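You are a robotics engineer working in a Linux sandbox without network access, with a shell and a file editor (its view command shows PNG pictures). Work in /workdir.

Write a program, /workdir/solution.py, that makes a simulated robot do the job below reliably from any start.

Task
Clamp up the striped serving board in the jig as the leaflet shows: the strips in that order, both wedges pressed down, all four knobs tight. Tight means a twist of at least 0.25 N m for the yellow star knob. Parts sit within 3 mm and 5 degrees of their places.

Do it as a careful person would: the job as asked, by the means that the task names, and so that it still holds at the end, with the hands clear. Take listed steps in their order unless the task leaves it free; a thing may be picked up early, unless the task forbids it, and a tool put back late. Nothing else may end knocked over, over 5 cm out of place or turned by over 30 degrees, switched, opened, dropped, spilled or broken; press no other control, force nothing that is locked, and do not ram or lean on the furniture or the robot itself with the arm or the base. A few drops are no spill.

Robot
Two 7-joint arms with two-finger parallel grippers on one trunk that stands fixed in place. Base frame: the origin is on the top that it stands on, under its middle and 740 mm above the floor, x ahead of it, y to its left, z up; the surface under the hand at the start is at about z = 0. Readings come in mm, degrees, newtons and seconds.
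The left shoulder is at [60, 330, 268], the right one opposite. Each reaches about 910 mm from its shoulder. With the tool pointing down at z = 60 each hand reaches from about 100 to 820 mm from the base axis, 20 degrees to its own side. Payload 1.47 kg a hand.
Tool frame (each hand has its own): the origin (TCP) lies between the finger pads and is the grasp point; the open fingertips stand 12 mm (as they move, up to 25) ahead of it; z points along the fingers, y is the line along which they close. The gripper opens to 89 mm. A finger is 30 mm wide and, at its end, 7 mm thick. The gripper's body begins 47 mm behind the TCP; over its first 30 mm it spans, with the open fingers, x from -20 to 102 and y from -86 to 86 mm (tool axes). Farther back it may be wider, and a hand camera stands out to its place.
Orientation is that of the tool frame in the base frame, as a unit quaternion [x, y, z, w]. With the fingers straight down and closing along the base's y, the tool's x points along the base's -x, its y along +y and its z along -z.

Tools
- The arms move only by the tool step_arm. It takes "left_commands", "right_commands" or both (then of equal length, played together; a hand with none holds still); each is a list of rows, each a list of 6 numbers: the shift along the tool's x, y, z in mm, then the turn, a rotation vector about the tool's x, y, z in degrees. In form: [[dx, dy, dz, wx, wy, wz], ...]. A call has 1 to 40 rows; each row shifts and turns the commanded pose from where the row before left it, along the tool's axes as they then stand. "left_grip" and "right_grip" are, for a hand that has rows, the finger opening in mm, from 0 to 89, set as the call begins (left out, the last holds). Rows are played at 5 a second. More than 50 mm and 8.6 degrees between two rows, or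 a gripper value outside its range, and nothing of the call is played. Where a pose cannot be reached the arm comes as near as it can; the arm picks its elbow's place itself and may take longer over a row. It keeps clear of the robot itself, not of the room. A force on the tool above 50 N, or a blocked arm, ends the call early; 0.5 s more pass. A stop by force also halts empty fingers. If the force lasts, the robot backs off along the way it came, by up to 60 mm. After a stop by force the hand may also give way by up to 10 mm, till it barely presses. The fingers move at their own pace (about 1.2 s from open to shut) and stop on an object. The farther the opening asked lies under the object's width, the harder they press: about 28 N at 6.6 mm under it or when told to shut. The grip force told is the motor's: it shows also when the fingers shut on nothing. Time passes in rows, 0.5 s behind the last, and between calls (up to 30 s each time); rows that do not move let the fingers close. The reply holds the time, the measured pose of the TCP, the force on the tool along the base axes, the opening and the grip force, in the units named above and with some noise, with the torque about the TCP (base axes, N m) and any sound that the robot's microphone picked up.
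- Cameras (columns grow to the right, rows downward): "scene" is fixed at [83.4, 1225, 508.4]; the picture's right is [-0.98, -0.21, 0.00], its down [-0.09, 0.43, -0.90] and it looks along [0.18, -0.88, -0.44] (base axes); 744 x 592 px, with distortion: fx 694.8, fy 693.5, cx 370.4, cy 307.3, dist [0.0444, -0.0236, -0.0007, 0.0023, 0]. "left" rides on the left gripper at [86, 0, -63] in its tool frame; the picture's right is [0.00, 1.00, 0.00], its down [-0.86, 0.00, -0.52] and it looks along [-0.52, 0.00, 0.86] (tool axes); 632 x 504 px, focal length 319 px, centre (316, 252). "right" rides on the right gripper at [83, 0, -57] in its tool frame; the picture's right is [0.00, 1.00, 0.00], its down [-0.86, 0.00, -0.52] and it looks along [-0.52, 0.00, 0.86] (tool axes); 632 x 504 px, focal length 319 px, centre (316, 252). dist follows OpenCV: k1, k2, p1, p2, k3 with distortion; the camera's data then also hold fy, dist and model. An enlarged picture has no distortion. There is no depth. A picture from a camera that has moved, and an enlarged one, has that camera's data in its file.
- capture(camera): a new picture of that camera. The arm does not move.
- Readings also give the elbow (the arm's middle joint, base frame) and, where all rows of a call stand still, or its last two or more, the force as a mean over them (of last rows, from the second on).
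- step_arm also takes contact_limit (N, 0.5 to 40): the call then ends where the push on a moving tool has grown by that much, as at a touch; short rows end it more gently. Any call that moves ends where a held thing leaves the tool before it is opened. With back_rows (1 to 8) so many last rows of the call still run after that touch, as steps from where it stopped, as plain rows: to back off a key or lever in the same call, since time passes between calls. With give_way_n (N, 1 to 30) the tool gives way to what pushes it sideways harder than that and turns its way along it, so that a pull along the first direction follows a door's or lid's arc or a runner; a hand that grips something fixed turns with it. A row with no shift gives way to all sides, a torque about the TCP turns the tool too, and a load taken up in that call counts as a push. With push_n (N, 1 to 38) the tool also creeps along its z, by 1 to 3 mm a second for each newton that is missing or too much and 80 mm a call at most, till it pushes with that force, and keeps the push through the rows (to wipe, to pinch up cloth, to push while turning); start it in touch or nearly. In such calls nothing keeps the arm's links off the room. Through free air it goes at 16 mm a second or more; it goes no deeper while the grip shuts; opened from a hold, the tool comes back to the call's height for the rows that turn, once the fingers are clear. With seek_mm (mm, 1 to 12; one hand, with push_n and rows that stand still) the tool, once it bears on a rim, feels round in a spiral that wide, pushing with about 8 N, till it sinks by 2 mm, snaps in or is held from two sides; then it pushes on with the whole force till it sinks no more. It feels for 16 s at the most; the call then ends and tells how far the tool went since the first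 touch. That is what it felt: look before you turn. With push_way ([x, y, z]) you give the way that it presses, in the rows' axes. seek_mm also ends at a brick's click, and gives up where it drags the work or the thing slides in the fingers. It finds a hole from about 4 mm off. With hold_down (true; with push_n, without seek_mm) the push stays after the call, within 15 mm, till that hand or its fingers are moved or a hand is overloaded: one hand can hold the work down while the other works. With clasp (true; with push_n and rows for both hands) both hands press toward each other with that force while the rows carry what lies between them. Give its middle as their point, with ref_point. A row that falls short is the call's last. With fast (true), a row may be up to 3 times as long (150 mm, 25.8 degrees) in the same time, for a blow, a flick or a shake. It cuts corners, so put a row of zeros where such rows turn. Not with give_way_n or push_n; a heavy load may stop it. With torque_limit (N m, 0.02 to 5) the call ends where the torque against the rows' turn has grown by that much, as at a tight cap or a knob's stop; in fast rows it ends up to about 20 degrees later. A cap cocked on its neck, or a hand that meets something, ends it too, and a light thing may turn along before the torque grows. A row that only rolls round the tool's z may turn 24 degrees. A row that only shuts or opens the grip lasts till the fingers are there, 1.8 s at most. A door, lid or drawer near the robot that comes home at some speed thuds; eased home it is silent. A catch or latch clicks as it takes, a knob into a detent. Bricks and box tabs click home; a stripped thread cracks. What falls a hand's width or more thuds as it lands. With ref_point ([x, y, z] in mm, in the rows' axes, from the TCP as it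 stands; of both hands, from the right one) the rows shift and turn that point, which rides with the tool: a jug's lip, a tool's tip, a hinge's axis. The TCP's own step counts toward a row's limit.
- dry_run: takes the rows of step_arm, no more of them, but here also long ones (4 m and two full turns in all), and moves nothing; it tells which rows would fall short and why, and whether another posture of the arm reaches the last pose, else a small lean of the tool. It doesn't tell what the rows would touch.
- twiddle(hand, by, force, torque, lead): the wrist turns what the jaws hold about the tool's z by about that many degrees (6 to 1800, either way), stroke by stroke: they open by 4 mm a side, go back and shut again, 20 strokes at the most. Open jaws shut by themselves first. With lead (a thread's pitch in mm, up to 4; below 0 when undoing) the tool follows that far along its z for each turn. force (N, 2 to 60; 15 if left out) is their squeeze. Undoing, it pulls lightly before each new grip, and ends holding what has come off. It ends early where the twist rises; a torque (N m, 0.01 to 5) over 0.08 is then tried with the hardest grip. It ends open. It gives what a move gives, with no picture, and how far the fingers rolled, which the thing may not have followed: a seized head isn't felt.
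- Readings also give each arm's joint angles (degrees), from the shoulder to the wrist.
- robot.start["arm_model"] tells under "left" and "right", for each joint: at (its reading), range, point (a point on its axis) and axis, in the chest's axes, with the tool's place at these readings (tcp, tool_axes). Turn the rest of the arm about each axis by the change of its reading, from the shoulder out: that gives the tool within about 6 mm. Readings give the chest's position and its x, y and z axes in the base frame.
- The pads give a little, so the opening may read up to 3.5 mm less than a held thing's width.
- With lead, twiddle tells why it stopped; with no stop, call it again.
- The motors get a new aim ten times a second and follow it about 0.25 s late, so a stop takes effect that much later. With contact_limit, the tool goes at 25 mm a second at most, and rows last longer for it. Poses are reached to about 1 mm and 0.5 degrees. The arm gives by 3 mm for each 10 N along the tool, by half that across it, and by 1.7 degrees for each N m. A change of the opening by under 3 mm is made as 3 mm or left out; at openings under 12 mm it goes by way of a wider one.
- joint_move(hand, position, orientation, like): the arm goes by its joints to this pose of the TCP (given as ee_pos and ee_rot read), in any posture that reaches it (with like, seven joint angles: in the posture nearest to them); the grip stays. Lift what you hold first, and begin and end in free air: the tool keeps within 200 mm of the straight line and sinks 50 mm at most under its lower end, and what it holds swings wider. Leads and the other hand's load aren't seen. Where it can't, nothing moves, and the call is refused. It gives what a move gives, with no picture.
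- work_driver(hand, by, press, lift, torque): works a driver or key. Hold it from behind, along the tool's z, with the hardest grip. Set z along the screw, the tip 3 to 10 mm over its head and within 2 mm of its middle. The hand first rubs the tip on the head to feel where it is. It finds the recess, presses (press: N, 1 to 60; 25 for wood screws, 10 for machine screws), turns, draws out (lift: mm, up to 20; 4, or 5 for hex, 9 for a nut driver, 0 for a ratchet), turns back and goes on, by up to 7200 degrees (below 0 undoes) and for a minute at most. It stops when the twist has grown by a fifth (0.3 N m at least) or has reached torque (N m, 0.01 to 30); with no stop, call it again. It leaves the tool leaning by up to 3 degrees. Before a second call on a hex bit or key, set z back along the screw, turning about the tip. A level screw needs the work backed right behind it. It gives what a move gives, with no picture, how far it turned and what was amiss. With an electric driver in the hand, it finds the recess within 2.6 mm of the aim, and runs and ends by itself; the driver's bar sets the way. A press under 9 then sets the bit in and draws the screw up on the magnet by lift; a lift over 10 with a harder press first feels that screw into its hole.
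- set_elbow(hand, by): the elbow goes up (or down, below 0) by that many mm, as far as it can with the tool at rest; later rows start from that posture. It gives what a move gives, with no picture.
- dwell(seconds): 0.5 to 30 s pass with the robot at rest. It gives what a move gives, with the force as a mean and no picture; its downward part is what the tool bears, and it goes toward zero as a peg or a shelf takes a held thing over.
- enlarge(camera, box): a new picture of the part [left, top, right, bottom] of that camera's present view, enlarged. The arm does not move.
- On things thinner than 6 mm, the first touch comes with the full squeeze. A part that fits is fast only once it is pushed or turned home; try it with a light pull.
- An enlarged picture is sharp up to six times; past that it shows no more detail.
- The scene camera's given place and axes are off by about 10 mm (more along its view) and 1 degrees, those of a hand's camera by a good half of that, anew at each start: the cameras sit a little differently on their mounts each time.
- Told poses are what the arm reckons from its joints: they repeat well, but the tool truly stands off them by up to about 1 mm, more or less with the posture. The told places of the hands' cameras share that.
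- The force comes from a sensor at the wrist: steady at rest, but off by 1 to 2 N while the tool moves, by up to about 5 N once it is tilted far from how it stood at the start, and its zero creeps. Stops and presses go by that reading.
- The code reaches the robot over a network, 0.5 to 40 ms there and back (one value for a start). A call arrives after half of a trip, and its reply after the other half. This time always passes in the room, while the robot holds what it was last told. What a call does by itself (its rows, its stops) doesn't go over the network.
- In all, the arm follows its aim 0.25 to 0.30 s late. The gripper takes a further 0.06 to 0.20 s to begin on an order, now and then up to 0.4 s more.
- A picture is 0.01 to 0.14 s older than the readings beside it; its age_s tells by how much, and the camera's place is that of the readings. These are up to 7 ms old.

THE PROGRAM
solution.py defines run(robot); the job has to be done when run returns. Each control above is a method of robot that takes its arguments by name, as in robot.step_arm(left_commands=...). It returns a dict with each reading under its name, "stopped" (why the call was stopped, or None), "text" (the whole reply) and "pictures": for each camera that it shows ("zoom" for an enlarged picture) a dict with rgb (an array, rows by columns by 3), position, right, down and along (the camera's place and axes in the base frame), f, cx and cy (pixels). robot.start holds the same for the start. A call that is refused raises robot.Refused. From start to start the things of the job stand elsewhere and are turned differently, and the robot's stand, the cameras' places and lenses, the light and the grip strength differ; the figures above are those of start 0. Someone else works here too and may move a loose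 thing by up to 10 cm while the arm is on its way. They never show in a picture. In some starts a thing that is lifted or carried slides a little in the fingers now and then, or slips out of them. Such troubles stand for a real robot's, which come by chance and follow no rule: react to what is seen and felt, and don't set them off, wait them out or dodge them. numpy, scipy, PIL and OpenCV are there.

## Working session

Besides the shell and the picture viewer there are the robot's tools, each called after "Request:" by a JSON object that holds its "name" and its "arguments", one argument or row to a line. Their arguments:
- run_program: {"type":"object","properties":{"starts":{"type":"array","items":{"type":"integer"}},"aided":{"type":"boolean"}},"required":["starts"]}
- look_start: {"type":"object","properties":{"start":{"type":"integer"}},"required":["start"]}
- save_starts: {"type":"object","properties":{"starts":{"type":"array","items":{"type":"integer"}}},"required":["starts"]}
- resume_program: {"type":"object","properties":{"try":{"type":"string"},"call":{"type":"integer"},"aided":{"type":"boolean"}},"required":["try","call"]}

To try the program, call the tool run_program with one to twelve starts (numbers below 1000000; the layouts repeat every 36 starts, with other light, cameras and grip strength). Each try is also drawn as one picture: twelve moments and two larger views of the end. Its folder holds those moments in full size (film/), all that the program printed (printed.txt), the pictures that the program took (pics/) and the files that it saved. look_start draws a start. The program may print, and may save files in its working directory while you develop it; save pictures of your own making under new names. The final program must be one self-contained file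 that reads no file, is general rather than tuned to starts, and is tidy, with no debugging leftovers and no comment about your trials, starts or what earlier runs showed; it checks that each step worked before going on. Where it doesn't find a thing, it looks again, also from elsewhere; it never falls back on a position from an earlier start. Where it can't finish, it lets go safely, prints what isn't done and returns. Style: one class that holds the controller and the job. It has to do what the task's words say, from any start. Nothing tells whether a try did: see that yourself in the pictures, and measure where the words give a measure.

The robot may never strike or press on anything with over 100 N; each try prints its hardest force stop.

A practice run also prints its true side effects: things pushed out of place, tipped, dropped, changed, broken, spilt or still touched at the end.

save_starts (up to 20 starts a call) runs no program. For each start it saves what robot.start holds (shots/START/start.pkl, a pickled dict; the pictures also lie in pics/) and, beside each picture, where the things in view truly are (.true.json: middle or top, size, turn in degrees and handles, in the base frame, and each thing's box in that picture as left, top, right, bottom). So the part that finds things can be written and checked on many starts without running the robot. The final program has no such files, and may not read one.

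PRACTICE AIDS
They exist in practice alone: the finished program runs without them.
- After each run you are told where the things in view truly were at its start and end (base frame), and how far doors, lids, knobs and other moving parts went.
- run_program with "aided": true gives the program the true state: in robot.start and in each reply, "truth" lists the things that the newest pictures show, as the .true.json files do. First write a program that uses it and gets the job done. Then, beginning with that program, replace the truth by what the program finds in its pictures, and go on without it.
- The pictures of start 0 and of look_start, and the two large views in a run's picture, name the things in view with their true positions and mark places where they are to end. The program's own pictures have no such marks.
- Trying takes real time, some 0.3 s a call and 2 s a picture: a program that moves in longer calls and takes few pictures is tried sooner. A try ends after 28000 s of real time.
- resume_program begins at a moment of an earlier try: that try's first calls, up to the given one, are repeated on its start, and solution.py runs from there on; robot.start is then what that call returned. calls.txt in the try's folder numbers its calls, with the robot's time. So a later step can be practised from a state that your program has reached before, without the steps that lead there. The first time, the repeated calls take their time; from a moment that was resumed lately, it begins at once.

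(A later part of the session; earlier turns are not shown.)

```bash
cd /workdir; cat src/f_plans.py; sed -n 1,330p src/g_job.py
```

```text
# ---------------------------------------------------------------- choosing poses and ways

STILL = [0.0] * 6


def rows_along(frames, step, angle):
    """Rows for step_arm that lead straight from each frame to the next."""
    rows = []
    for start, end in zip(frames, frames[1:]):
        change = untwist(inv(start) @ end)
        count = int(max(norm(change[:3]) / step, norm(change[3:]) / angle)) + 1
        share = change / count
        rows += [np.r_[share[:3] @ turn(*share[3:] * k)[:3, :3], share[3:]].tolist()
                 for k in range(count)]
    return rows


def link_spots(arm, joints):
    """Poses along the upper arm, the forearm and the wrist, for many postures."""
    points = forward(arm, joints)[1]
    spots = [points[:, a] + share * (points[:, b] - points[:, a])
             for a, b, shares in ((1, 2, (0.35, 0.7, 1)), (3, 4, (0, 0.25, 0.5, 0.75, 1)),
                                  (5, 6, (1,))) for share in shares]
    return pose(np.tile(np.eye(3), (len(points), len(spots), 1, 1)), np.stack(spots, 1))


def reach_costs(arm, tools, obstacles):
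    """What each tool pose costs the arm, with its forearm clear of the obstacles."""
    joints, costs = inverse(arm, tools)
    good = np.isfinite(costs)
    if good.any():
        spots = link_spots(arm, joints[good])[:, 4:]
        room = clearance(spots, [cube(42)], obstacles).reshape(len(spots), -1).min(1)
        costs[good] += np.where(room > 0, np.maximum(1 - room / 30, 0), np.inf)
    return costs


def grasp_costs(arm, kind, frame, obstacles, costs, spare):
    """Adds to the costs of a kind's grasps those of coming down to it, or leaving it, at frame."""
    tools = frame @ kind.grasps.frame
    tilt = np.degrees(np.arccos(np.clip(-tools[:, 2, 2], -1, 1)))
    costs = np.where(tilt < 56, costs + (tilt / 35) ** 2, np.inf)
    for width in np.unique(kind.grasps.width):
        some = np.flatnonzero(np.isfinite(costs) & (kind.grasps.width == width))
        shut = clearance(tools[some], hand_boxes(width), obstacles)
        low, near, high = (clearance(raised(tools[some], height), hand_boxes(width + spare), obstacles)
                           for height in (0, 8, 55))
        free = (np.minimum(shut, low) > 1.5) & (high > 4)
        costs[some] += np.where(free, np.maximum(1 - near / 10, 0), np.inf)
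    for height in (0, 70):
        some = np.flatnonzero(np.isfinite(costs))
        if len(some):
            costs[some] += reach_costs(arm, raised(tools[some], height), obstacles) / 2
    return costs


def routes(arm, joints, start, goal):
    """Ways to the goal as tables of frames, low ones first, turning as the joints would."""
    posture = inverse(arm, goal)[0][0]
    count = int(max(abs(posture - joints).max() / 3, apart(start, goal)[0] / 12)) + 2
    share = np.linspace(0, 1, count)[:, None]
    swing = forward(arm, joints + share * (posture - joints))[0]
    swing[[0, -1]] = start, goal
    line = pose(swing[:, :3, :3], start[:3, 3] + share * (goal[:3, 3] - start[:3, 3]))
    for level in (0, 100, 130, 170, 230, 320, 430):
        for way in (line.copy(), swing.copy()):
            way[:, 2, 3] = np.maximum(line[:, 2, 3], level)
            yield way


def outlooks(mount, middle, distances):
    """Tool poses whose camera has this point a little above its picture's centre, with costs."""
    frames, costs = [], []
    for yaw, tilt, (rank, distance) in product(range(0, 360, 30), (20, 5, 35, 50, -10),
                                               enumerate(distances)):
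        frame = downward(yaw, tilt)
        frame[:3, 3] = middle - moved(frame @ mount, (0, -0.12 * distance, distance))
        frames.append(frame)
        costs.append(abs(tilt - 20) / 25 + rank)
    return np.array(frames), np.array(costs)


# ---------------------------------------------------------------- the controller and the job

class BoardClamper:
    """Works with one hand at a time, while the other one waits at its side."""

    def __init__(self, robot):
        self.robot, self.state = robot, dict(robot.start)
        chest = pose(np.transpose(self.state["chest axes"]), self.state["chest position"])
        self.arms, self.mounts = {}, {}
        for hand in HANDS:
            model, picture = self.state["arm_model"][hand], self.state["pictures"][hand]
            self.arms[hand] = Record(
                at=np.array(model["at"]), range=np.array(model["range"]),
                point=moved(chest, model["point"]), axis=np.array(model["axis"]) @ chest[:3, :3].T,
                tool=chest @ pose(np.transpose(model["tool_axes"]), model["tcp"]))
            axes = np.transpose([picture["right"], picture["down"], picture["along"]])
            self.mounts[hand] = inv(self.tool(hand)) @ pose(axes, picture["position"])
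        self.stand = stand_boxes([arm.point[0] for arm in self.arms.values()])
        self.room = [block((560, 1200), (-1200, 1200), (0, 290))]
        self.hand, self.jig, self.load = HANDS[0], None, None
        self.loose, self.placed = [], []

    # ------------------------------------------------------------ readings and plain moves

    def tool(self, hand=None):
        hand = hand or self.hand
        return pose(Rotation.from_quat(self.state[hand + "_ee_rot"]).as_matrix(),
                    self.state[hand + "_ee_pos"])

    def reading(self, name):
        return np.array(self.state[f"{self.hand}_{name}"])

    def call(self, control, **arguments):
        try:
            reply = getattr(self.robot, control)(**arguments)
        except self.robot.Refused as refusal:
            raise RuntimeError(f"{control} was refused") from refusal
        self.state.update(reply)
        if self.load and ("left the tool" in (reply.get("stopped") or "")
                          or self.reading("opening") < self.load.width - 4):
            self.load = None
            raise RuntimeError("the part slipped out of the fingers")
        return reply

    def play(self, rows, **options):
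        """Plays the rows; false if something stopped them."""
        return not any(self.call("step_arm", **{self.hand + "_commands": rows[first:first + 40]},
                                 **options)["stopped"] for first in range(0, len(rows), 40))

    def grip(self, opening):
        self.play([STILL], **{self.hand + "_grip": float(min(opening, 89))})

    def move(self, *frames, step=40, **options):
        return self.play(rows_along([self.tool(), *frames], step, 8) + [STILL], **options)

    def reach(self, *frames, exact=True):
        """Moves through free air to the last of the frames."""
        for _ in range(3):
            if not self.move(*frames):
                raise RuntimeError("the arm met something")
            frames = frames[-1:]
            distance, angle = apart(self.tool(), frames[0])
            if max(distance, 2 * angle) < (1.5 if exact else 6) or distance > 40:
                break
        if distance > 6 or angle > 3:
            raise RuntimeError("the arm fell short")

    def rise(self, height):
        self.reach(raised(self.tool(), height), exact=False)

    def feel(self, target, force, slow):
        """Moves toward the target till it touches, slowly at the end; the distance left."""
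        way = self.tool()[:3, 3] - target[:3, 3]
        if norm(way) < slow + 5 or self.move(shift(*way * slow / norm(way)) @ target,
                                             step=5, contact_limit=force):
            self.move(target, step=2, contact_limit=force)
        return (self.tool()[:3, 3] - target[:3, 3]) @ way / norm(way)

    # ------------------------------------------------------------ moving about the room

    def covers(self, but=None, hand=None):
        """Everything above the table that a hand can meet or that can hide a part from it."""
        other = HANDS[(hand or self.hand) == HANDS[0]]
        tool, joints = self.tool(other), self.state[other + "_joint angles"]
        if other == self.hand:
            tool = self.parking(other)
            joints = inverse(self.arms[other], tool)[0]
        boxes = self.stand + self.room + carried(tool, hand_boxes(89)[6:])
        boxes += carried(shift(*self.arms[other].point[0]), [cube(72)])
        boxes += [(spot, cube(48)[1]) for spot in link_spots(self.arms[other], joints)[0]]
        if self.jig is not None:
            boxes += carried(self.jig, JIG)
        for part in self.loose + self.placed:
            if part is not but:
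                boxes += carried(part.frame, part.kind.boxes)
        return boxes

    def obstacles(self, but=None, hand=None):
        return self.covers(but, hand) + [block((-1200, 1200), (-1200, 1200), (-50, 0))]

    def body(self):
        """The hand with its load, in the tool's frame."""
        load = carried(self.load.held, self.load.kind.boxes) if self.load else []
        return hand_boxes(self.reading("opening")) + load

    def in_reach(self, frames):
        rows = rows_along([self.tool(), *frames], 2000, 170)
        reply = self.call("dry_run", **{self.hand + "_commands": rows})
        return "every row is in reach" in reply["text"]

    def travel(self, goal):
        """Goes up, across and down by the lowest way that is clear; else by the joints, high up."""
        start, arm, body, obstacles = self.tool(), self.arms[self.hand], self.body(), self.obstacles()
        needed = min(14, clearance([start, goal], body, obstacles).min() - 1)
        for way in routes(arm, self.reading("joint angles"), start, goal):
            ends = [raised(end, height) for end, top in ((start, way[0]), (goal, way[-1]))
                    for height in np.arange(0, top[2, 3] - end[2, 3], 15)]
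            if (clearance(way, body, obstacles).min() < max(needed, 5)
                    or ends and clearance(ends, body, obstacles).min() < min(needed, 2)):
                continue
            across = [*way[:-1:max(3, len(way) // 30)], way[-1]]
            if self.in_reach([*across, goal]):
                for leg in ([way[0]], across[1:]):
                    if max(apart(self.tool(), leg[-1])) > 3:
                        self.reach(*leg, exact=False)
                break
        else:
            self.swing(goal)
        if max(apart(self.tool(), goal)) > 1.5:
            self.reach(goal)

    def swing(self, goal):
        """Changes the arm's posture high above everything and ends over the goal."""
        frame = raised(goal, max(370 - goal[2, 3], 0))
        posture, cost = inverse(self.arms[self.hand], frame)
        self.move(raised(self.tool(), max(370 - self.tool()[2, 3], 0)))
        if self.tool()[2, 3] < 200 or np.isinf(cost[0]):
            raise RuntimeError("there is no way there")
        reply = self.call("joint_move", hand=self.hand, position=frame[:3, 3].tolist(),
                          orientation=Rotation.from_matrix(frame[:3, :3]).as_quat().tolist(),
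                          like=posture[0].tolist())
        if reply["stopped"] or not self.in_reach([goal]):
            raise RuntimeError("there is no way there")

    def parking(self, hand):
        x, y, _ = self.arms[hand].point[0]
        return shift(x + 235, y + 235 * np.sign(y), 420) @ downward(45 * np.sign(y))

    def use(self, hand):
        if hand != self.hand:
            self.travel(self.parking(self.hand))
            self.hand = hand

    def nearest_first(self, point):
        return sorted(HANDS, key=lambda hand: norm(self.arms[hand].point[0][:2] - point[:2])
                      - 150 * (hand == self.hand))

    def pose_costs(self, hand, frames, body, margin):
        """What it costs a hand to go to each of the frames; infinite if it can't be there."""
        obstacles = self.obstacles(hand=hand)
        costs = np.where(clearance(frames, body, obstacles) > margin, 0.0, np.inf)
        free = np.isfinite(costs)
        if free.any():
            costs[free] += reach_costs(self.arms[hand], frames[free], obstacles)
        return costs + [np.dot(apart(self.tool(hand), frame), (1 / 500, 1 / 150)) for frame in frames]

    def go_to_any(self, frames, opening, height):
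        """Takes an empty hand to this height over the handiest of the frames, and returns that."""
        for hand in self.nearest_first(frames[0][:3, 3]):
            costs = self.pose_costs(hand, raised(np.array(frames), height), hand_boxes(opening), 3)
            if costs.min() < 6:
                self.use(hand)
                self.grip(opening)
                self.travel(raised(frames[costs.argmin()], height))
                return frames[costs.argmin()]
        raise RuntimeError("neither hand gets there")

    # ------------------------------------------------------------ looking

    def look(self):
        picture = self.call("capture", camera=self.hand)["pictures"][self.hand]
        view = make_view(picture, self.tool(), self.mounts[self.hand], self.reading("opening"))
        view.hand = self.hand
        return view

    def share_shown(self, hand, tool, points, planes):
        """The share of the points that the open hand's camera would show from this pose."""
        picture = self.robot.start["pictures"][hand]
        camera = tool @ self.mounts[hand]
        local = moved(inv(camera), points)
        field = 0.92 * np.array([picture["cx"], picture["cy"]]) / picture["f"]
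        fingers = box_planes(own_hand(Record(tool=tool, opening=89)))
        return np.mean((abs(local[:, :2]) < field * local[:, 2:]).all(1)
                       & ~hidden(camera[:3, 3], points, np.vstack([fingers, planes])))

    def look_at(self, points, distance, but=None, unlike=(), hands=None):
        """A view of the points, from another side than the views given as unlike."""
        middle, options = points.mean(0), []
        for rank, hand in enumerate(hands or self.nearest_first(middle)):
            frames, costs = outlooks(self.mounts[hand], middle, distance * np.array([1, 1.25, 1.6]))
            costs += self.pose_costs(hand, frames, hand_boxes(89), 25) + rank
            for view in unlike:
                sides = [eye / norm(eye, axis=-1, keepdims=True) for eye in (
                    (frames @ self.mounts[hand])[:, :3, 3] - middle, view.camera[:3, 3] - middle)]
                costs += 5 * np.maximum(1 - norm(sides[0] - sides[1], axis=1) / 0.6, 0)
            planes = box_planes(self.covers(but, hand))
            options += [(costs[k] + 8 * (1 - self.share_shown(hand, frames[k], points, planes)),
                         hand, frames[k]) for k in np.argsort(costs)[:40] if np.isfinite(costs[k])]
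        for _, hand, frame in sorted(options, key=lambda option: option[0])[:4]:
            try:
                self.use(hand)
                if self.reading("opening") < 85:
                    self.grip(89)
                self.travel(frame)
                return self.look()
            except RuntimeError as trouble:
                print(f"Looking from elsewhere: {trouble}.")
        raise RuntimeError("there is nowhere to look from")

    def look_over(self, x, y, distance, **options):
        steps = np.array([-0.3, 0, 0.3]) * distance
        return self.look_at(grid(x + steps, y + steps, 65.0).reshape(-1, 3), distance, **options)

    def find_jig(self):
        """Looks over the table till the jig shows, and returns the views taken."""
        views = []
        for y in (100, -150, 400, -400):
            views.append(self.look_over(380, y * (1 if self.hand == "left" else -1), 440))
            self.jig = outline_jig(views, (400, 0), (400, 700), 5)
            if self.jig is not None:
                return views
        raise RuntimeError("the jig isn't to be seen")

    def calibrate(self, views):
        """Finds how this hand's camera sits, from the jig's screws in views that differ widely."""
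        screws, hand = moved(self.jig, SCREWS + (0, 0, 2)), self.hand
        frames = np.concatenate([outlooks(self.mounts[hand], screws.mean(0) + (0, aside, 0),
                                          (240, 320, 420))[0] for aside in (-130, 0, 130)])
        planes = box_planes(self.covers())
        frames = np.array([frame for frame, cost in zip(frames, self.pose_costs(
            hand, frames, hand_boxes(89), 40)) if cost < 4
            and self.share_shown(hand, frame, screws, planes) > 0.8])
        for _ in range(5):
            novelty = [min(np.dot(apart(view.tool, frame), (1, 2)) for view in views)
                       for frame in frames]
            self.travel(frames[np.argmax(novelty)])
            views.append(self.look())
        for slack in (18, 8, 4):
            jig, self.mounts[hand], agreed = fit_screws(views, self.jig, self.mounts[hand], slack)
            self.jig = jig @ turn(z=0 if guides_side(views, jig) > 0 else 180)
        if agreed < 12:
            raise RuntimeError("too few of the jig's screws were found")

    def track_jig(self, view):
        """Follows the jig, which is loose, by its screws; false if the view doesn't settle it."""
        load = carried(view.tool, self.body()[11:])
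        jig, _, agreed = fit_screws([view], self.jig, None, 6, self.covers() + load)
        distance, angle = apart(self.jig, jig)
        if agreed < (2 if distance < 3 and angle < 1 else 4):
            return False
        for part in self.placed:
            part.frame = jig @ inv(self.jig) @ part.frame
        self.jig = jig
        return True

    def notice(self, view):
        """Brings the list of loose parts up to date with a view."""
        for part in list(self.loose):
            covers = self.covers(part)
            if silhouette(part.kind, part.frame, view, box_planes(own_hand(view) + covers))[2] > 0.6:
                fit = fit_part(part.kind, part.frame, [view], covers, 9)
                distance = apart(view.camera, fit.frame)[0]
                if fit.agreement < 0.5:
                    self.forget(part)
                elif fit.score > 0.7 and distance < part.distance:
                    part.frame, part.distance = fit.frame, distance
        for group in FAMILIES:
            while any([self.recognise(view, group, outline)
                       for outline in blobs(view, group, self.covers())]):
                pass

    def forget(self, part):
        self.loose = [other for other in self.loose if other is not part]

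    def recognise(self, view, group, outline):
        """Lists the part that makes an outline, if there is one."""
        x, y, _ = onto(view, outline, 10).mean(0)
        if not (-100 < x < 750 and abs(y - self.jig[1, 3]) < 680):
            return False
        covers = self.covers()
        part = best_fit([(kind, frame) for kind in KINDS if kind.colour in group
                         for frame in guesses(kind, view, outline, 0)], [view], covers, 14)
        if not part or part.score < 0.68 or clearance(part.frame, part.kind.boxes, covers)[0] < -6:
            return False
        part.distance = apart(view.camera, part.frame)[0]
        self.loose.append(part)
        return True

    def missing(self, kinds):
        return [kind for kind in kinds
                if sum(part.kind is kind for part in self.loose + self.placed) < kind.count]

    def search(self, kinds):
        """Looks round the table till all parts of these kinds are listed."""
        spots = [(x, self.jig[1, 3] + y) for x, ys in ((130, (200, -200, 0, 450, -450)),
                                                       (400, (400, -400, 0))) for y in ys]
        for x, y in spots:
            if not self.missing(kinds):
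                return
            self.notice(self.look_over(x, y, 330))

    def survey(self):
        for self.hand in HANDS:
            self.rise(max(380 - self.tool()[2, 3], 1))
        for self.hand in HANDS[::-1]:
            self.travel(self.parking(self.hand))
        views = self.find_jig()
        self.room = find_leaflet(views[-1], self.jig) + carried(shift(y=self.jig[1, 3]), [
            block((150, 1200), (side * 720, side * 1200), (0, 320)) for side in (-1, 1)])
        for hand in sorted(HANDS, key=lambda hand: hand != self.hand):
            self.use(hand)
            side = 1 if hand == "left" else -1
            own = [self.look_over(330, self.jig[1, 3] + side * 330, 440, hands=[hand])]
            own += [view for view in views if view.hand == hand]
            self.calibrate(own)
            for view in own:
                self.notice(view)
        self.search(KINDS)
```

```bash
cd /workdir; sed -n 331,660p src/g_job.py; cat dev/hook.py dev/build.sh dev/sv.py dev/off.py dev/t_plan.py
```

```text
    def inspect(self, part):
        """Looks closely at a loose part from two sides to settle what it is and how it lies."""
        points = moved(part.frame, np.vstack([corners(box) for box in part.kind.boxes]))
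        distance = 140 + part.kind.size.max() / 2
        views = [self.look_at(points, distance, part)]
        if part.kind.size.max() < 100:
            views.append(self.look_at(points, distance, part, views, [self.hand]))
        self.forget(part)
        outline, covers = project(views[-1], moved(part.frame, part.kind.points)), self.covers()
        fit = best_fit([(part.kind, part.frame)] + [
            (kind, frame) for kind in KINDS if family(kind) == family(part.kind)
            for frame in guesses(kind, views[-1], outline, 0)], views, covers, 14)
        if fit.score > 0.6:
            fit.distance = 0
            self.loose.append(fit)
        self.notice(views[-1])

    def sits(self, kind, goal):
        """Looks whether a part of this kind is at its place in the jig, and lists it if so."""
        points = moved(self.jig @ goal, np.vstack([corners(box) for box in kind.boxes]))
        points[:, 2] = max(points[:, 2].max(), BOARD) + 2
        view = self.look_at(points, 260)
        self.track_jig(view)
        fit = fit_part(kind, self.jig @ goal, [view], self.covers(), 4)
        distance, angle = apart(self.jig @ goal, fit.frame)
        if fit.agreement < 0.6 or distance > 3 or angle > 3 and kind is not KNOB:
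            self.notice(view)
            return False
        self.placed.append(Record(kind=kind, frame=self.jig @ goal))
        return True

    # ------------------------------------------------------------ planning a part's way

    def pick_costs(self, hand, part, frame):
        return grasp_costs(self.arms[hand], part.kind, frame, self.obstacles(part, hand),
                           part.kind.grasps.cost, 7)

    def place_costs(self, hand, part, goal, costs):
        """For each of the kind's twins, the costs of its grasps with the part set into the jig."""
        kind, obstacles = part.kind, self.obstacles(part, hand)
        if kind is KNOB:
            costs = np.where(kind.grasps.frame[:, 2, 2] < -0.999, costs, np.inf)
        if kind is OAK:
            ahead = -inv(kind.grasps.frame)[:, 0, 3]
            costs = costs + abs(ahead - 45) / 45
        return np.array([grasp_costs(self.arms[hand], kind, self.jig @ goal @ twin, obstacles, costs, 5)
                         for twin in kind.twins])

    def direct_plan(self, part, frame, goal):
        """The best way for one hand to take a part that lies at frame to its goal."""
        plans = []
        for hand in HANDS:
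            costs = self.place_costs(hand, part, goal, self.pick_costs(hand, part, frame))
            twin, grasp = np.unravel_index(costs.argmin(), costs.shape)
            plans.append(Record(part=part, hand=hand, grasp=grasp, twin=part.kind.twins[twin], spot=None,
                                cost=costs.min() + 0.3 * (hand != self.hand)))
        return min(plans, key=lambda plan: plan.cost)

    def free_spots(self, part, rest):
        """Frames on the table where a part could lie with room round it, handy ones first."""
        ys = self.jig[1, 3] + np.arange(-480, 481, 40)
        frames = np.array([shift(x, y) @ turn(z=yaw) @ rest for x, y, yaw in product(
            range(160, 521, 40), ys, range(0, 360, 30))])
        room = clearance(frames, part.kind.boxes, self.covers(part))
        costs = norm(frames[:, :2, 3] - (330, self.jig[1, 3] / 2), axis=1) / 8 - np.minimum(room, 45)
        spots = []
        for k in np.argsort(costs):
            if room[k] > 20 and all(np.dot(apart(frames[k], spot), (1, 1.5)) > 100 for spot in spots):
                spots.append(frames[k])
                if len(spots) == 16:
                    break
        return spots

    def relay_plan(self, part, goal):
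        """The best way to lay a part down elsewhere, so that it can go to its goal from there."""
        best = Record(cost=np.inf)
        picks = {hand: self.pick_costs(hand, part, part.frame) for hand in HANDS}
        for spot in self.free_spots(part, part.kind.rests[0]):
            for hand, twin in product(HANDS, part.kind.twins[:4]):
                costs = grasp_costs(self.arms[hand], part.kind, spot @ twin,
                                    self.obstacles(part, hand), picks[hand], 7)
                if costs.min() < best.cost - 4:
                    cost = costs.min() + self.direct_plan(part, spot, goal).cost + 3
                    if cost < best.cost:
                        best = Record(part=part, hand=hand, grasp=costs.argmin(), spot=spot @ twin,
                                      cost=cost)
            if best.cost < 9:
                break
        return best

    def plan(self, kind, goal):
        parts = [part for part in self.loose if part.kind is kind]
        plans = [self.direct_plan(part, part.frame, goal) for part in parts]
        if not any(plan.cost < 7 for plan in plans):
            plans += [self.relay_plan(part, goal) for part in parts]
        best = min(plans, key=lambda plan: plan.cost - (plan.cost < np.inf and plan.part.distance == 0),
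                   default=None)
        if not best or np.isinf(best.cost):
            raise RuntimeError(f"no {kind.name} can be taken")
        return best

    # ------------------------------------------------------------ handling parts

    def pick(self, plan):
        part, kind = plan.part, plan.part.kind
        grasp, width = kind.grasps.frame[plan.grasp], kind.grasps.width[plan.grasp]
        self.use(plan.hand)
        room = clearance(raised(part.frame @ grasp, 8), hand_boxes(width + 7), self.obstacles(part))[0]
        self.grip(width + 7 + 2 * np.clip(room - 3, 0, 5))
        self.travel(raised(part.frame @ grasp, 55))
        view = self.look()
        fit = fit_part(kind, part.frame, [view], self.covers(part), 6, (4, 4, 0.3, 0.2, 0.2, 4))
        if fit.agreement < 0.6:
            part.distance = np.inf
            raise RuntimeError(f"the {kind.name} isn't where it was seen")
        part.frame, part.distance = fit.frame, np.inf
        self.reach(raised(part.frame @ grasp, 40))
        if self.feel(part.frame @ grasp, 6, 25) > 3:
            raise RuntimeError("the fingers met something")
        self.grip(width - 8)
        if abs(self.reading("opening") - width) > 2.5:
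            raise RuntimeError(f"the fingers didn't shut on the {kind.name}")
        offset = untwist(inv(self.tool()) @ part.frame @ grasp) * (1, 0, 1, 0, 1, 0)
        self.forget(part)
        self.load = Record(kind=kind, width=width, held=twist(offset) @ inv(grasp))
        self.rise(55)

    def release(self, spare):
        width, self.load = self.load.width, None
        self.grip(width + spare)

    def track_load(self, view):
        """Sees how the load now sits between the pads."""
        fit = fit_part(self.load.kind, view.tool @ self.load.held, [view], self.covers(), 9,
                       (4, 0.3, 4, 0.2, 4, 0.2), view.tool[:3, :3])
        if fit.agreement > 0.5:
            self.load.held = inv(view.tool) @ fit.frame

    def put_down(self, spot):
        self.travel(raised(spot @ inv(self.load.held), 55))
        self.track_load(self.look())
        target = spot @ inv(self.load.held)
        self.reach(raised(target, 40))
        if self.feel(raised(target, -5), 5, 20) > 11:
            raise RuntimeError("something lies in the way")
        self.loose.append(Record(kind=self.load.kind, frame=spot, distance=np.inf))
        self.release(12)
        self.rise(55)

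    def fetch(self, kind, goal):
        """Brings a part over its goal in the jig; returns the goal turned as the part is held."""
        for _ in range(12):
            if not any(part.kind is kind for part in self.loose):
                self.search([kind])
            plan = self.plan(kind, goal)
            if plan.part.distance > 0:
                self.use(plan.hand)
                self.inspect(plan.part)
                continue
            self.pick(plan)
            if plan.spot is not None:
                self.put_down(plan.spot)
                continue
            goal = goal @ plan.twin
            self.travel(raised(self.jig @ goal @ inv(self.load.held), 70))
            view = self.look()
            self.track_jig(view)
            self.track_load(view)
            return goal
        raise RuntimeError(f"the {kind.name} couldn't be brought to the jig")

    def insert(self, goal, depth, offsets):
        """Lowers the load to its goal; where it catches within that depth, tries beside it."""
        height = depth + 12
        for x, y in [(0, 0)] + offsets:
            target = self.jig @ shift(x, y) @ goal @ inv(self.load.held)
            self.reach(raised(target, height))
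            height = self.feel(raised(target, -4), 5, depth + 8) - 4
            if height < 2.5:
                return
            self.rise(5)
            height += 5
        raise RuntimeError(f"the {self.load.kind.name} doesn't go in")

    def recover(self):
        """Gets the hand clear and empty after something went wrong."""
        if not self.load and self.tool()[2, 3] < 150:
            self.grip(self.reading("opening") + 8)
        self.move(raised(self.tool(), max(150 - self.tool()[2, 3], 0)))
        if self.load:
            part = Record(kind=self.load.kind)
            for spot, twin in product(self.free_spots(part, part.kind.rests[0]), part.kind.twins):
                tool = (spot @ twin @ inv(self.load.held))[None]
                if tool[0, 2, 2] < -0.5 and self.pose_costs(
                        self.hand, tool, hand_boxes(self.load.width + 12), 1)[0] < 5:
                    self.put_down(spot @ twin)
                    break
        else:
            self.notice(self.look_over(*self.tool()[:2, 3], 300))

    # ------------------------------------------------------------ the steps of the job

    def lay_strip(self, number):
        """Sets a strip down with room for a finger, then pushes it against the others."""
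        kind = STRIPS[number]
        width = kind.size[1]
        back = FENCE - sum(strip.size[1] for strip in STRIPS[:number + 1])
        goal = shift(0, back + width / 2, FLOOR + kind.size[2] / 2)
        self.insert(self.fetch(kind, shift(y=-18) @ goal), 12, [(3, 0), (-3, 0), (6, 0), (-6, 0)])
        self.release(5)
        self.rise(60)
        tips, thickness = (BOARD - 6.5, 7.2) if number == len(STRIPS) - 1 else (FLOOR + 4, 13.3)
        behind = self.jig @ shift(0, back - 22 - thickness, tips + fingertip(0))
        behind = self.go_to_any([behind @ downward(yaw) for yaw in (0, 180)], 0, 55)
        if self.feel(behind, 5, 30) > 3:
            raise RuntimeError("there is no room behind the strip")
        toward = self.jig[:3, 1]
        left = self.feel(shift(*26 * toward) @ behind, 7, 30) - 4
        self.move(shift(*-4 * toward) @ self.tool())
        self.rise(60)
        if abs(left) > 3 or not self.sits(kind, goal):
            raise RuntimeError(f"the {kind.name} isn't in its place")

    def lay_pressure_bar(self):
        back = FENCE - sum(strip.size[1] for strip in STRIPS)
        goal = shift(0, back - 10, FLOOR + 12)
        self.insert(self.fetch(PRESSURE_BAR, shift(y=-6) @ goal), 12, [(3, 0), (-3, 0), (6, 0), (-6, 0)])
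        self.move(raised(self.tool(), 2))
        self.feel(shift(*10 * self.jig[:3, 1]) @ self.tool(), 8, 12)
        self.release(12)
        self.rise(60)
        if not self.sits(PRESSURE_BAR, goal):
            raise RuntimeError("the pressure bar isn't in its place")

    def set_wedge(self, x):
        goal = shift(x, -78.5, 58)
        self.insert(self.fetch(WEDGE, shift(0, -1, 4) @ goal), 30,
                    [(1.5, 0), (-1.5, 0), (0, -1.5), (0, 1.5), (3, 0), (-3, 0)])
        self.release(10)
        self.rise(60)
        if not self.sits(WEDGE, raised(goal, 2)):
            raise RuntimeError("the wedge isn't in its guide")

    def press_wedge(self, x):
        top = self.jig @ shift(x, -78.5, 88 + fingertip(0))
        top = self.go_to_any([top @ downward(yaw) for yaw in range(0, 360, 90)], 0, 25)
        self.feel(raised(top, -4), 6, 30)
        self.play([STILL] * 12, push_n=36)
        self.move(raised(top, 25))
        self.reach(raised(top, 25), exact=False)

    def lay_oak_bar(self, x):
        goal = shift(x, 0, BOARD + 9) @ turn(z=90)
        self.insert(self.fetch(OAK, goal), 28, [(x, y) for x, y in ring(2.5, np.arange(0, 360, 60), 0)[:, :2]])
        self.release(12)
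        self.rise(60)
        if not self.sits(OAK, goal):
            raise RuntimeError("the oak bar isn't on its studs")

    def roll_range(self, hand, axis):
        """The longest run of rolls about an upright axis, 18 degrees apart, that a hand can take."""
        frames = np.array([axis @ downward(yaw) for yaw in range(0, 360, 18)])
        joints, costs = inverse(self.arms[hand], frames)
        obstacles = self.stand + self.room
        free = (costs < 3) & (abs(joints[:, 6]) < 160) & (clearance(frames, hand_boxes(54), obstacles) > 8)
        order = np.argsort(joints[:, 6])
        runs = np.split(order, np.flatnonzero(~free[order]))
        best = max(([k for k in run if free[k]] for run in runs), key=len)
        return frames[best]

    def screw(self, axis, angle, **options):
        """Rolls the tool about the stud's axis and follows the thread."""
        start = self.tool()
        count = int(abs(angle) / 22) + 1
        frames = [axis @ shift(z=-PITCH * a / 360 * bool(self.load)) @ turn(z=-a) @ inv(axis) @ start
                  for a in np.linspace(0, angle, count + 1)]
        return self.play(rows_along(frames, 40, 23), **options)

    def start_knob(self, stud):
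        goal = self.fetch(KNOB, shift(*stud, STUD_TOP + 11))
        for _ in range(3):
            target = self.jig @ goal @ inv(self.load.held)
            self.reach(raised(target, 10))
            self.feel(raised(target, -4), 4, 15)
            self.play([STILL] * 5, push_n=8, seek_mm=5)
            raise SystemExit

    def attempt(self, name, step, *arguments):
        for _ in range(5):
            try:
                return step(*arguments)
            except RuntimeError as trouble:
                print(f"{name}: {trouble}.")
            try:
                self.recover()
            except RuntimeError as trouble:
                print(f"{name}: {trouble}.")
        raise RuntimeError(name)

    def steps(self):
        return ([("Finding the jig and the parts", self.survey)]
                + [(f"Laying strip {k + 1}", self.lay_strip, k) for k in range(len(STRIPS))]
                + [("Laying the pressure bar", self.lay_pressure_bar)]
                + [("Setting a wedge", self.set_wedge, x) for x in GUIDES]
                + [("Pressing a wedge", self.press_wedge, x) for x in GUIDES]
                + [("Laying an oak bar", self.lay_oak_bar, x) for x in (-96, 96)])

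    def work(self):
        steps = self.steps()
        try:
            while steps:
                self.attempt(*steps[0])
                steps.pop(0)
        except RuntimeError:
            print("Not done:", "; ".join(step[0].lower() for step in steps))
        self.travel(self.parking(self.hand))


def run(robot):
    BoardClamper(robot).work()


# ---- development hook (not part of the final program)
import pickle, time, sys, os, traceback, builtins
np.set_printoptions(suppress=True, precision=1, linewidth=200)
_log = open('log.txt', 'w'); _n = [0, 0]; _t0 = time.time()
def L(*a): builtins.print(*a, file=_log, flush=True)
def print(*a): builtins.print(*a); L('##', *a)
def _who():
    f = sys._getframe(2); out = []
    while f and len(out) < 12:
        if f.f_code.co_name in BoardClamper.__dict__ and f.f_code.co_name not in ('play', 'call', 'work', 'attempt', 'move'): out.append(f.f_code.co_name)
        f = f.f_back
    return '<'.join(out[:4])
_call = BoardClamper.call
def call(self, control, **k):
    _n[0] += 1; who = _who(); h = self.hand; err = None
    try: r = _call(self, control, **k)
    except RuntimeError as e: err = e; r = dict(self.state); L(_n[0], 'EXC', e, e.__cause__)
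    S = self.state; rows = k.get(h + '_commands', [])
    opts = {a: b for a, b in k.items() if not a.endswith('_commands') and a not in ('camera', 'hand', 'orientation', 'like')}
    if control == 'dry_run':
        if 'every row' not in r['text']: L(_n[0], 'dry', who, r['text'][:330].replace('\n', ' '))
    elif control != 'capture':
        extra = ' | '.join(l for l in r['text'].split('\n') if not l.startswith(('left_', 'right_', 'chest', 'time_s', 'left joints', 'right joints', 'stopped', 'stops so')))
        L(_n[0], '%.0f/%.0f' % (S['time_s'], time.time() - _t0), h[0], control[:4], who, len(rows), opts or '', 'p', S[h + '_ee_pos'], 'F', S[h + '_contact_force'], 'o', S[h + '_opening'], 'q', np.int32(S[h + '_joint angles']), (r.get('stopped') or '')[:110], extra[:250])
    if err: raise err
    return r
BoardClamper.call = call
_look = BoardClamper.look
def look(self):
    v = _look(self); _n[1] += 1; v.n = _n[0]; os.makedirs('v', exist_ok=True)
    L(_n[0], 'LOOK', sys._getframe(1).f_code.co_name, sys._getframe(2).f_code.co_name)
    cv2.imwrite('v/%04d.png' % v.n, v.rgb[..., ::-1])
    lite = lambda P: [(KINDS.index(p.kind), p.frame) for p in P]
    pickle.dump(dict(tool=v.tool, mount=self.mounts[self.hand], hand=self.hand, opening=v.opening, jig=self.jig, loose=lite(self.loose), placed=lite(self.placed),
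                     load=self.load and (KINDS.index(self.load.kind), self.load.held), who=sys._getframe(1).f_code.co_name + '<' + sys._getframe(2).f_code.co_name, truth=self.state.get('truth')), open('v/%04d.pkl' % v.n, 'wb'))
    return v
BoardClamper.look = look
_fit = fit_part
def fit_part(kind, frame, *a, **k):
    f = _fit(kind, frame, *a, **k); who = sys._getframe(1).f_code.co_name
    if who in ('pick', 'track_load', 'sits'): L('   fit', who, kind.name, '%.2f %.2f' % (f.score, f.agreement), untwist(inv(frame) @ f.frame))
    return f
def _wrap(name, show):
    old = getattr(BoardClamper, name)
    def new(self, *a, **k):
        j = self.jig; r = old(self, *a, **k); L('  ', name, show(self, r, j, *a)); return r
    setattr(BoardClamper, name, new)
_ls = lambda s: ' '.join('%s(%.0f,%.0f,%.0f)' % (p.kind.name[:4], *p.frame[:3, 3]) for p in s.loose)
_wrap('track_jig', lambda s, r, j, *a: (r, untwist(inv(j) @ s.jig)[[0, 1, 5]]))
_wrap('calibrate', lambda s, r, j, *a: (untwist(s.mounts[s.hand]), untwist(s.jig)))
_wrap('survey', lambda s, r, j, *a: (_ls(s), [k.name for k in s.missing(KINDS)], s.room[0][0][:3, 3]))
_wrap('inspect', lambda s, r, j, *a: _ls(s))
_wrap('feel', lambda s, r, j, *a: '%.1f' % r)
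_wrap('plan', lambda s, r, j, *a: (r.part.kind.name, r.part.frame[:3, 3], r.hand, round(float(r.cost), 1), r.spot is not None and r.spot[:3, 3], untwist(r.part.kind.grasps.frame[r.grasp])))
_att = BoardClamper.attempt
def attempt(self, name, step, *a):
    L('==== %s %s call %d' % (name, a, _n[0]))
    lite = lambda P: [dict(vars(p), kind=KINDS.index(p.kind)) for p in P]
    pickle.dump(dict(start=self.robot.start if 'arm_model' in self.robot.start else self._start, hand=self.hand, jig=self.jig, mounts=self.mounts, room=self.room, loose=lite(self.loose), placed=lite(self.placed), k=self._k), open('state_%d.pkl' % _n[0], 'wb'))
    self._k += 1
    if STOP is not None and self._k > STOP: raise SystemExit
    return _att(self, name, step, *a)
BoardClamper.attempt = attempt
def run(robot):
    class R:
        def __getattr__(s, n): return getattr(robot, n)
    r = R(); st = None
    if 'arm_model' not in robot.start:
        st = pickle.load(open(RESUME, 'rb')); r.start = st['start']; _n[0] = int(RESUME.split('_')[-1][:-4])
    c = BoardClamper(r); c._k = 0
    if st:
        c.state.update(robot.start); c._k = st['k']
        for a in ('hand', 'jig', 'mounts', 'room'): setattr(c, a, st[a])
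        for a in ('loose', 'placed'): setattr(c, a, [Record(**dict(p, kind=KINDS[p['kind']])) for p in st[a]])
        steps = c.steps()[st['k']:]; c.steps = lambda: steps
    try: c.work()
    except SystemExit: pass
    except Exception: print(traceback.format_exc())
    L('END', time.time() - _t0)
#!/bin/bash
# build.sh final | build.sh [STOP [RESUME]]
cd /workdir
cat src/[a-z]_*.py > solution.py
if [ "$1" != final ]; then printf '\nSTOP = %s\nRESUME = "/workdir/%s"\n' "${1:-None}" "$2" >> solution.py; cat dev/hook.py >> solution.py; fi
python3 -c "import ast;ast.parse(open('solution.py').read())"
"""sv.py run out cols scale n... : logged views with the model drawn in"""
exec(open('/workdir/dev/off.py').read())
def logged(run,n):
    d=pickle.load(open(f'{run}/v/{n:04d}.pkl','rb')); rgb=cv2.imread(f'{run}/v/{n:04d}.png')[...,::-1].copy()
    return make_view(dict(rgb=rgb,f=319.2,cx=316,cy=252),d['tool'],d['mount'],d['opening']),d
if __name__=='__main__':
    run,out,cols,sc=sys.argv[1],sys.argv[2],int(sys.argv[3]),float(sys.argv[4]); ims=[]
    ns=[int(a) for a in sys.argv[5:]] or sorted(int(f[-8:-4]) for f in glob.glob(run+'/v/*.pkl'))
    for n in ns:
        v,d=logged(run,n); P=[(KINDS[k],T) for k,T in d['loose']+d['placed']]
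        if d['load']: P.append((KINDS[d['load'][0]],v.tool@d['load'][1]))
        im=draw(v,P,2)
        if d['jig'] is not None:
            for u in (project(v,moved(d['jig'],SCREWS))+.5)*2-.5: cv2.circle(im,tuple(int(x) for x in np.clip(u,-99,9999)),3,(255,0,255),-1)
        im=cv2.resize(im,None,fx=sc/2,fy=sc/2,interpolation=cv2.INTER_AREA); cv2.putText(im,f"{n} {d['who']}",(4,14),0,.5,(255,0,255)); ims.append(im)
    while len(ims)%cols: ims.append(ims[0]*0)
    cv2.imwrite(out,np.vstack([np.hstack(ims[i:i+cols]) for i in range(0,len(ims),cols)]))
"""offline helpers: exec the source pieces, load saved views"""
import glob,pickle,sys,time,numpy as np
np.set_printoptions(suppress=True,precision=2,linewidth=170)
SRC=''.join(open(f).read() for f in sorted(glob.glob('/workdir/src/[a-z]_*.py')))
exec(compile(SRC,'solution_src','exec'),globals())
TK={'cherry strip':CHERRY,'narrow maple strip':NARROW,'walnut strip':WALNUT,'wide maple strip':WIDE,'oak clamping bar':OAK,'pressure bar':PRESSURE_BAR,'wedge':WEDGE,'yellow star knob':KNOB,'wedge stand':STAND}
def true_pose(t):
    k=TK[t['name']]; c=np.array(t['centre']); a=t['yaw']
    if k is OAK: a+=90
    if k is PRESSURE_BAR: c=c-[0,0,10]
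    T=shift(*c)@turn(z=a)@turn(x=t['tilt'] if k is WEDGE else 0)
    if k in (CHERRY,NARROW,WALNUT,WIDE) and T[2,3]==13: T[2,3]=12.5
    return T
def truth_of(V):
    th={}
    for v in V:
        for t in v['truth'] or []: th[(t['name'],tuple(t['centre']))]=t
    return list(th.values())
STARTS=(4,6,11,13,15,16,24,27,32,34)
def load(s): return pickle.load(open(f'/workdir/runs/008_start{s}/views.pkl','rb'))
def calibrated(s):
    """views with mounts fitted on all of a start's pictures"""
    C=pickle.load(open('/workdir/dev/mounts.pkl','rb')); V=load(s); out=[]; jig=None
    for h in HANDS:
        vs=[make_view(v['pic'],v['tool'],C[s,h],v['opening']) for v in V if v['hand']==h]
        jig,m,n=fit_screws(vs,C[s,h,'jig'],C[s,h],6)
        for w,v in zip(vs,[v for v in V if v['hand']==h]): w.tag=v['tag']; w.hand=h
        out+=vs
    return out,jig,truth_of(V)
import json
def layout(s):
    th={}
    for f in glob.glob(f'/workdir/shots/{s%36}/**/*.true.json',recursive=True):
        j=json.load(open(f)); j=j if isinstance(j,list) else j.get('things',j)
        for t in j: th[(t['name'],tuple(t['centre']))]=t
    return list(th.values())
def draw(v,fits,scale=2,covers=[]):
    im=cv2.resize(v.rgb[...,::-1],None,fx=scale,fy=scale,interpolation=cv2.INTER_CUBIC)
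    for k,T in fits:
        p,n,_=silhouette(k,T,v,box_planes(own_hand(v)+covers))
        for u in (project(v,p)+.5)*scale-.5: cv2.circle(im,tuple(int(round(x*16)) for x in u),16,(255,255,0),-1,cv2.LINE_AA,4)
    return im
"""offline: plan every layout from its true places"""
exec(open('/workdir/dev/off.py').read())
class Fake:
    Refused=ValueError
    def __init__(s,n): s.start=pickle.load(open(f'/workdir/shots/{n}/start.pkl','rb'))
def world(n):
    c=BoardClamper(Fake(n)); L=layout(n); j=[t for t in L if t['name']=='clamping jig'][0]
    c.jig=shift(*j['centre'][:2])@turn(z=j['yaw'])
    c.room=carried(shift(605,c.jig[1,3])@turn(y=24),[block((0,200),(-250,250),(0,305))])
    c.loose=[Record(kind=TK[t['name']],frame=true_pose(t),distance=0) for t in L if t['name'] in TK]
    for h in HANDS:
        T=c.parking(h); c.state[h+'_ee_pos']=T[:3,3]; c.state[h+'_ee_rot']=Rotation.from_matrix(T[:3,:3]).as_quat(); c.state[h+'_joint angles']=inverse(c.arms[h],T)[0][0]
    return c
def goals():
    G=[];b=FENCE
    for k in STRIPS: b-=k.size[1]; g=shift(0,b+k.size[1]/2,40.5); G.append((k,shift(y=-18)@g,g))
    g=shift(0,b-10,40); G.append((PRESSURE_BAR,shift(y=-6)@g,g))
    G+=[(WEDGE,shift(x,-79.5,62),shift(x,-78.5,58)) for x in GUIDES]
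    G+=[(OAK,)+(shift(x,0,62)@turn(z=90),)*2 for x in(-96,96)]
    G+=[(KNOB,shift(*s,90),shift(*s,82)) for s in STUDS]
    return G
if __name__=='__main__':
  for n in list(map(int,sys.argv[1:])) or range(36):
    c=world(n); out=[]; t0=time.time()
    for k,g,end in goals():
        if not any(p.kind is k for p in c.loose): out.append('-')
        else:
            try:
                p=c.plan(k,g); c.hand=p.hand; c.forget(p.part)
                T=p.part.frame@k.grasps.frame[p.grasp]; tilt=np.degrees(np.arccos(-min(1,T[2,2]) if T[2,2]>-1 else 1))
                out.append('%s%s%.0f'%(p.hand[0],'' if p.spot is None else 'RELAY',p.cost)+('/%.0f'%tilt if tilt>1 else ''))
            except RuntimeError: out.append('FAIL%s%s'%(k.name,[p.frame[:2,3].tolist() for p in c.loose if p.kind is k]))
        c.placed.append(Record(kind=k,frame=c.jig@end))
    print(n,' '.join(out),'%.0fs'%(time.time()-t0),flush=True)
```

```bash
cd /workdir; ls runs
```

```text
002_start1
004_start0
005_start0
006_start0
007_start0
008_start11
008_start13
008_start15
008_start16
008_start24
008_start27
008_start32
008_start34
008_start4
008_start6
009_start0
010_start0
011_start0
012_start0
013_start0
014_start1
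014_start2
014_start3
014_start5
014_start7
014_start8
015_start0
```

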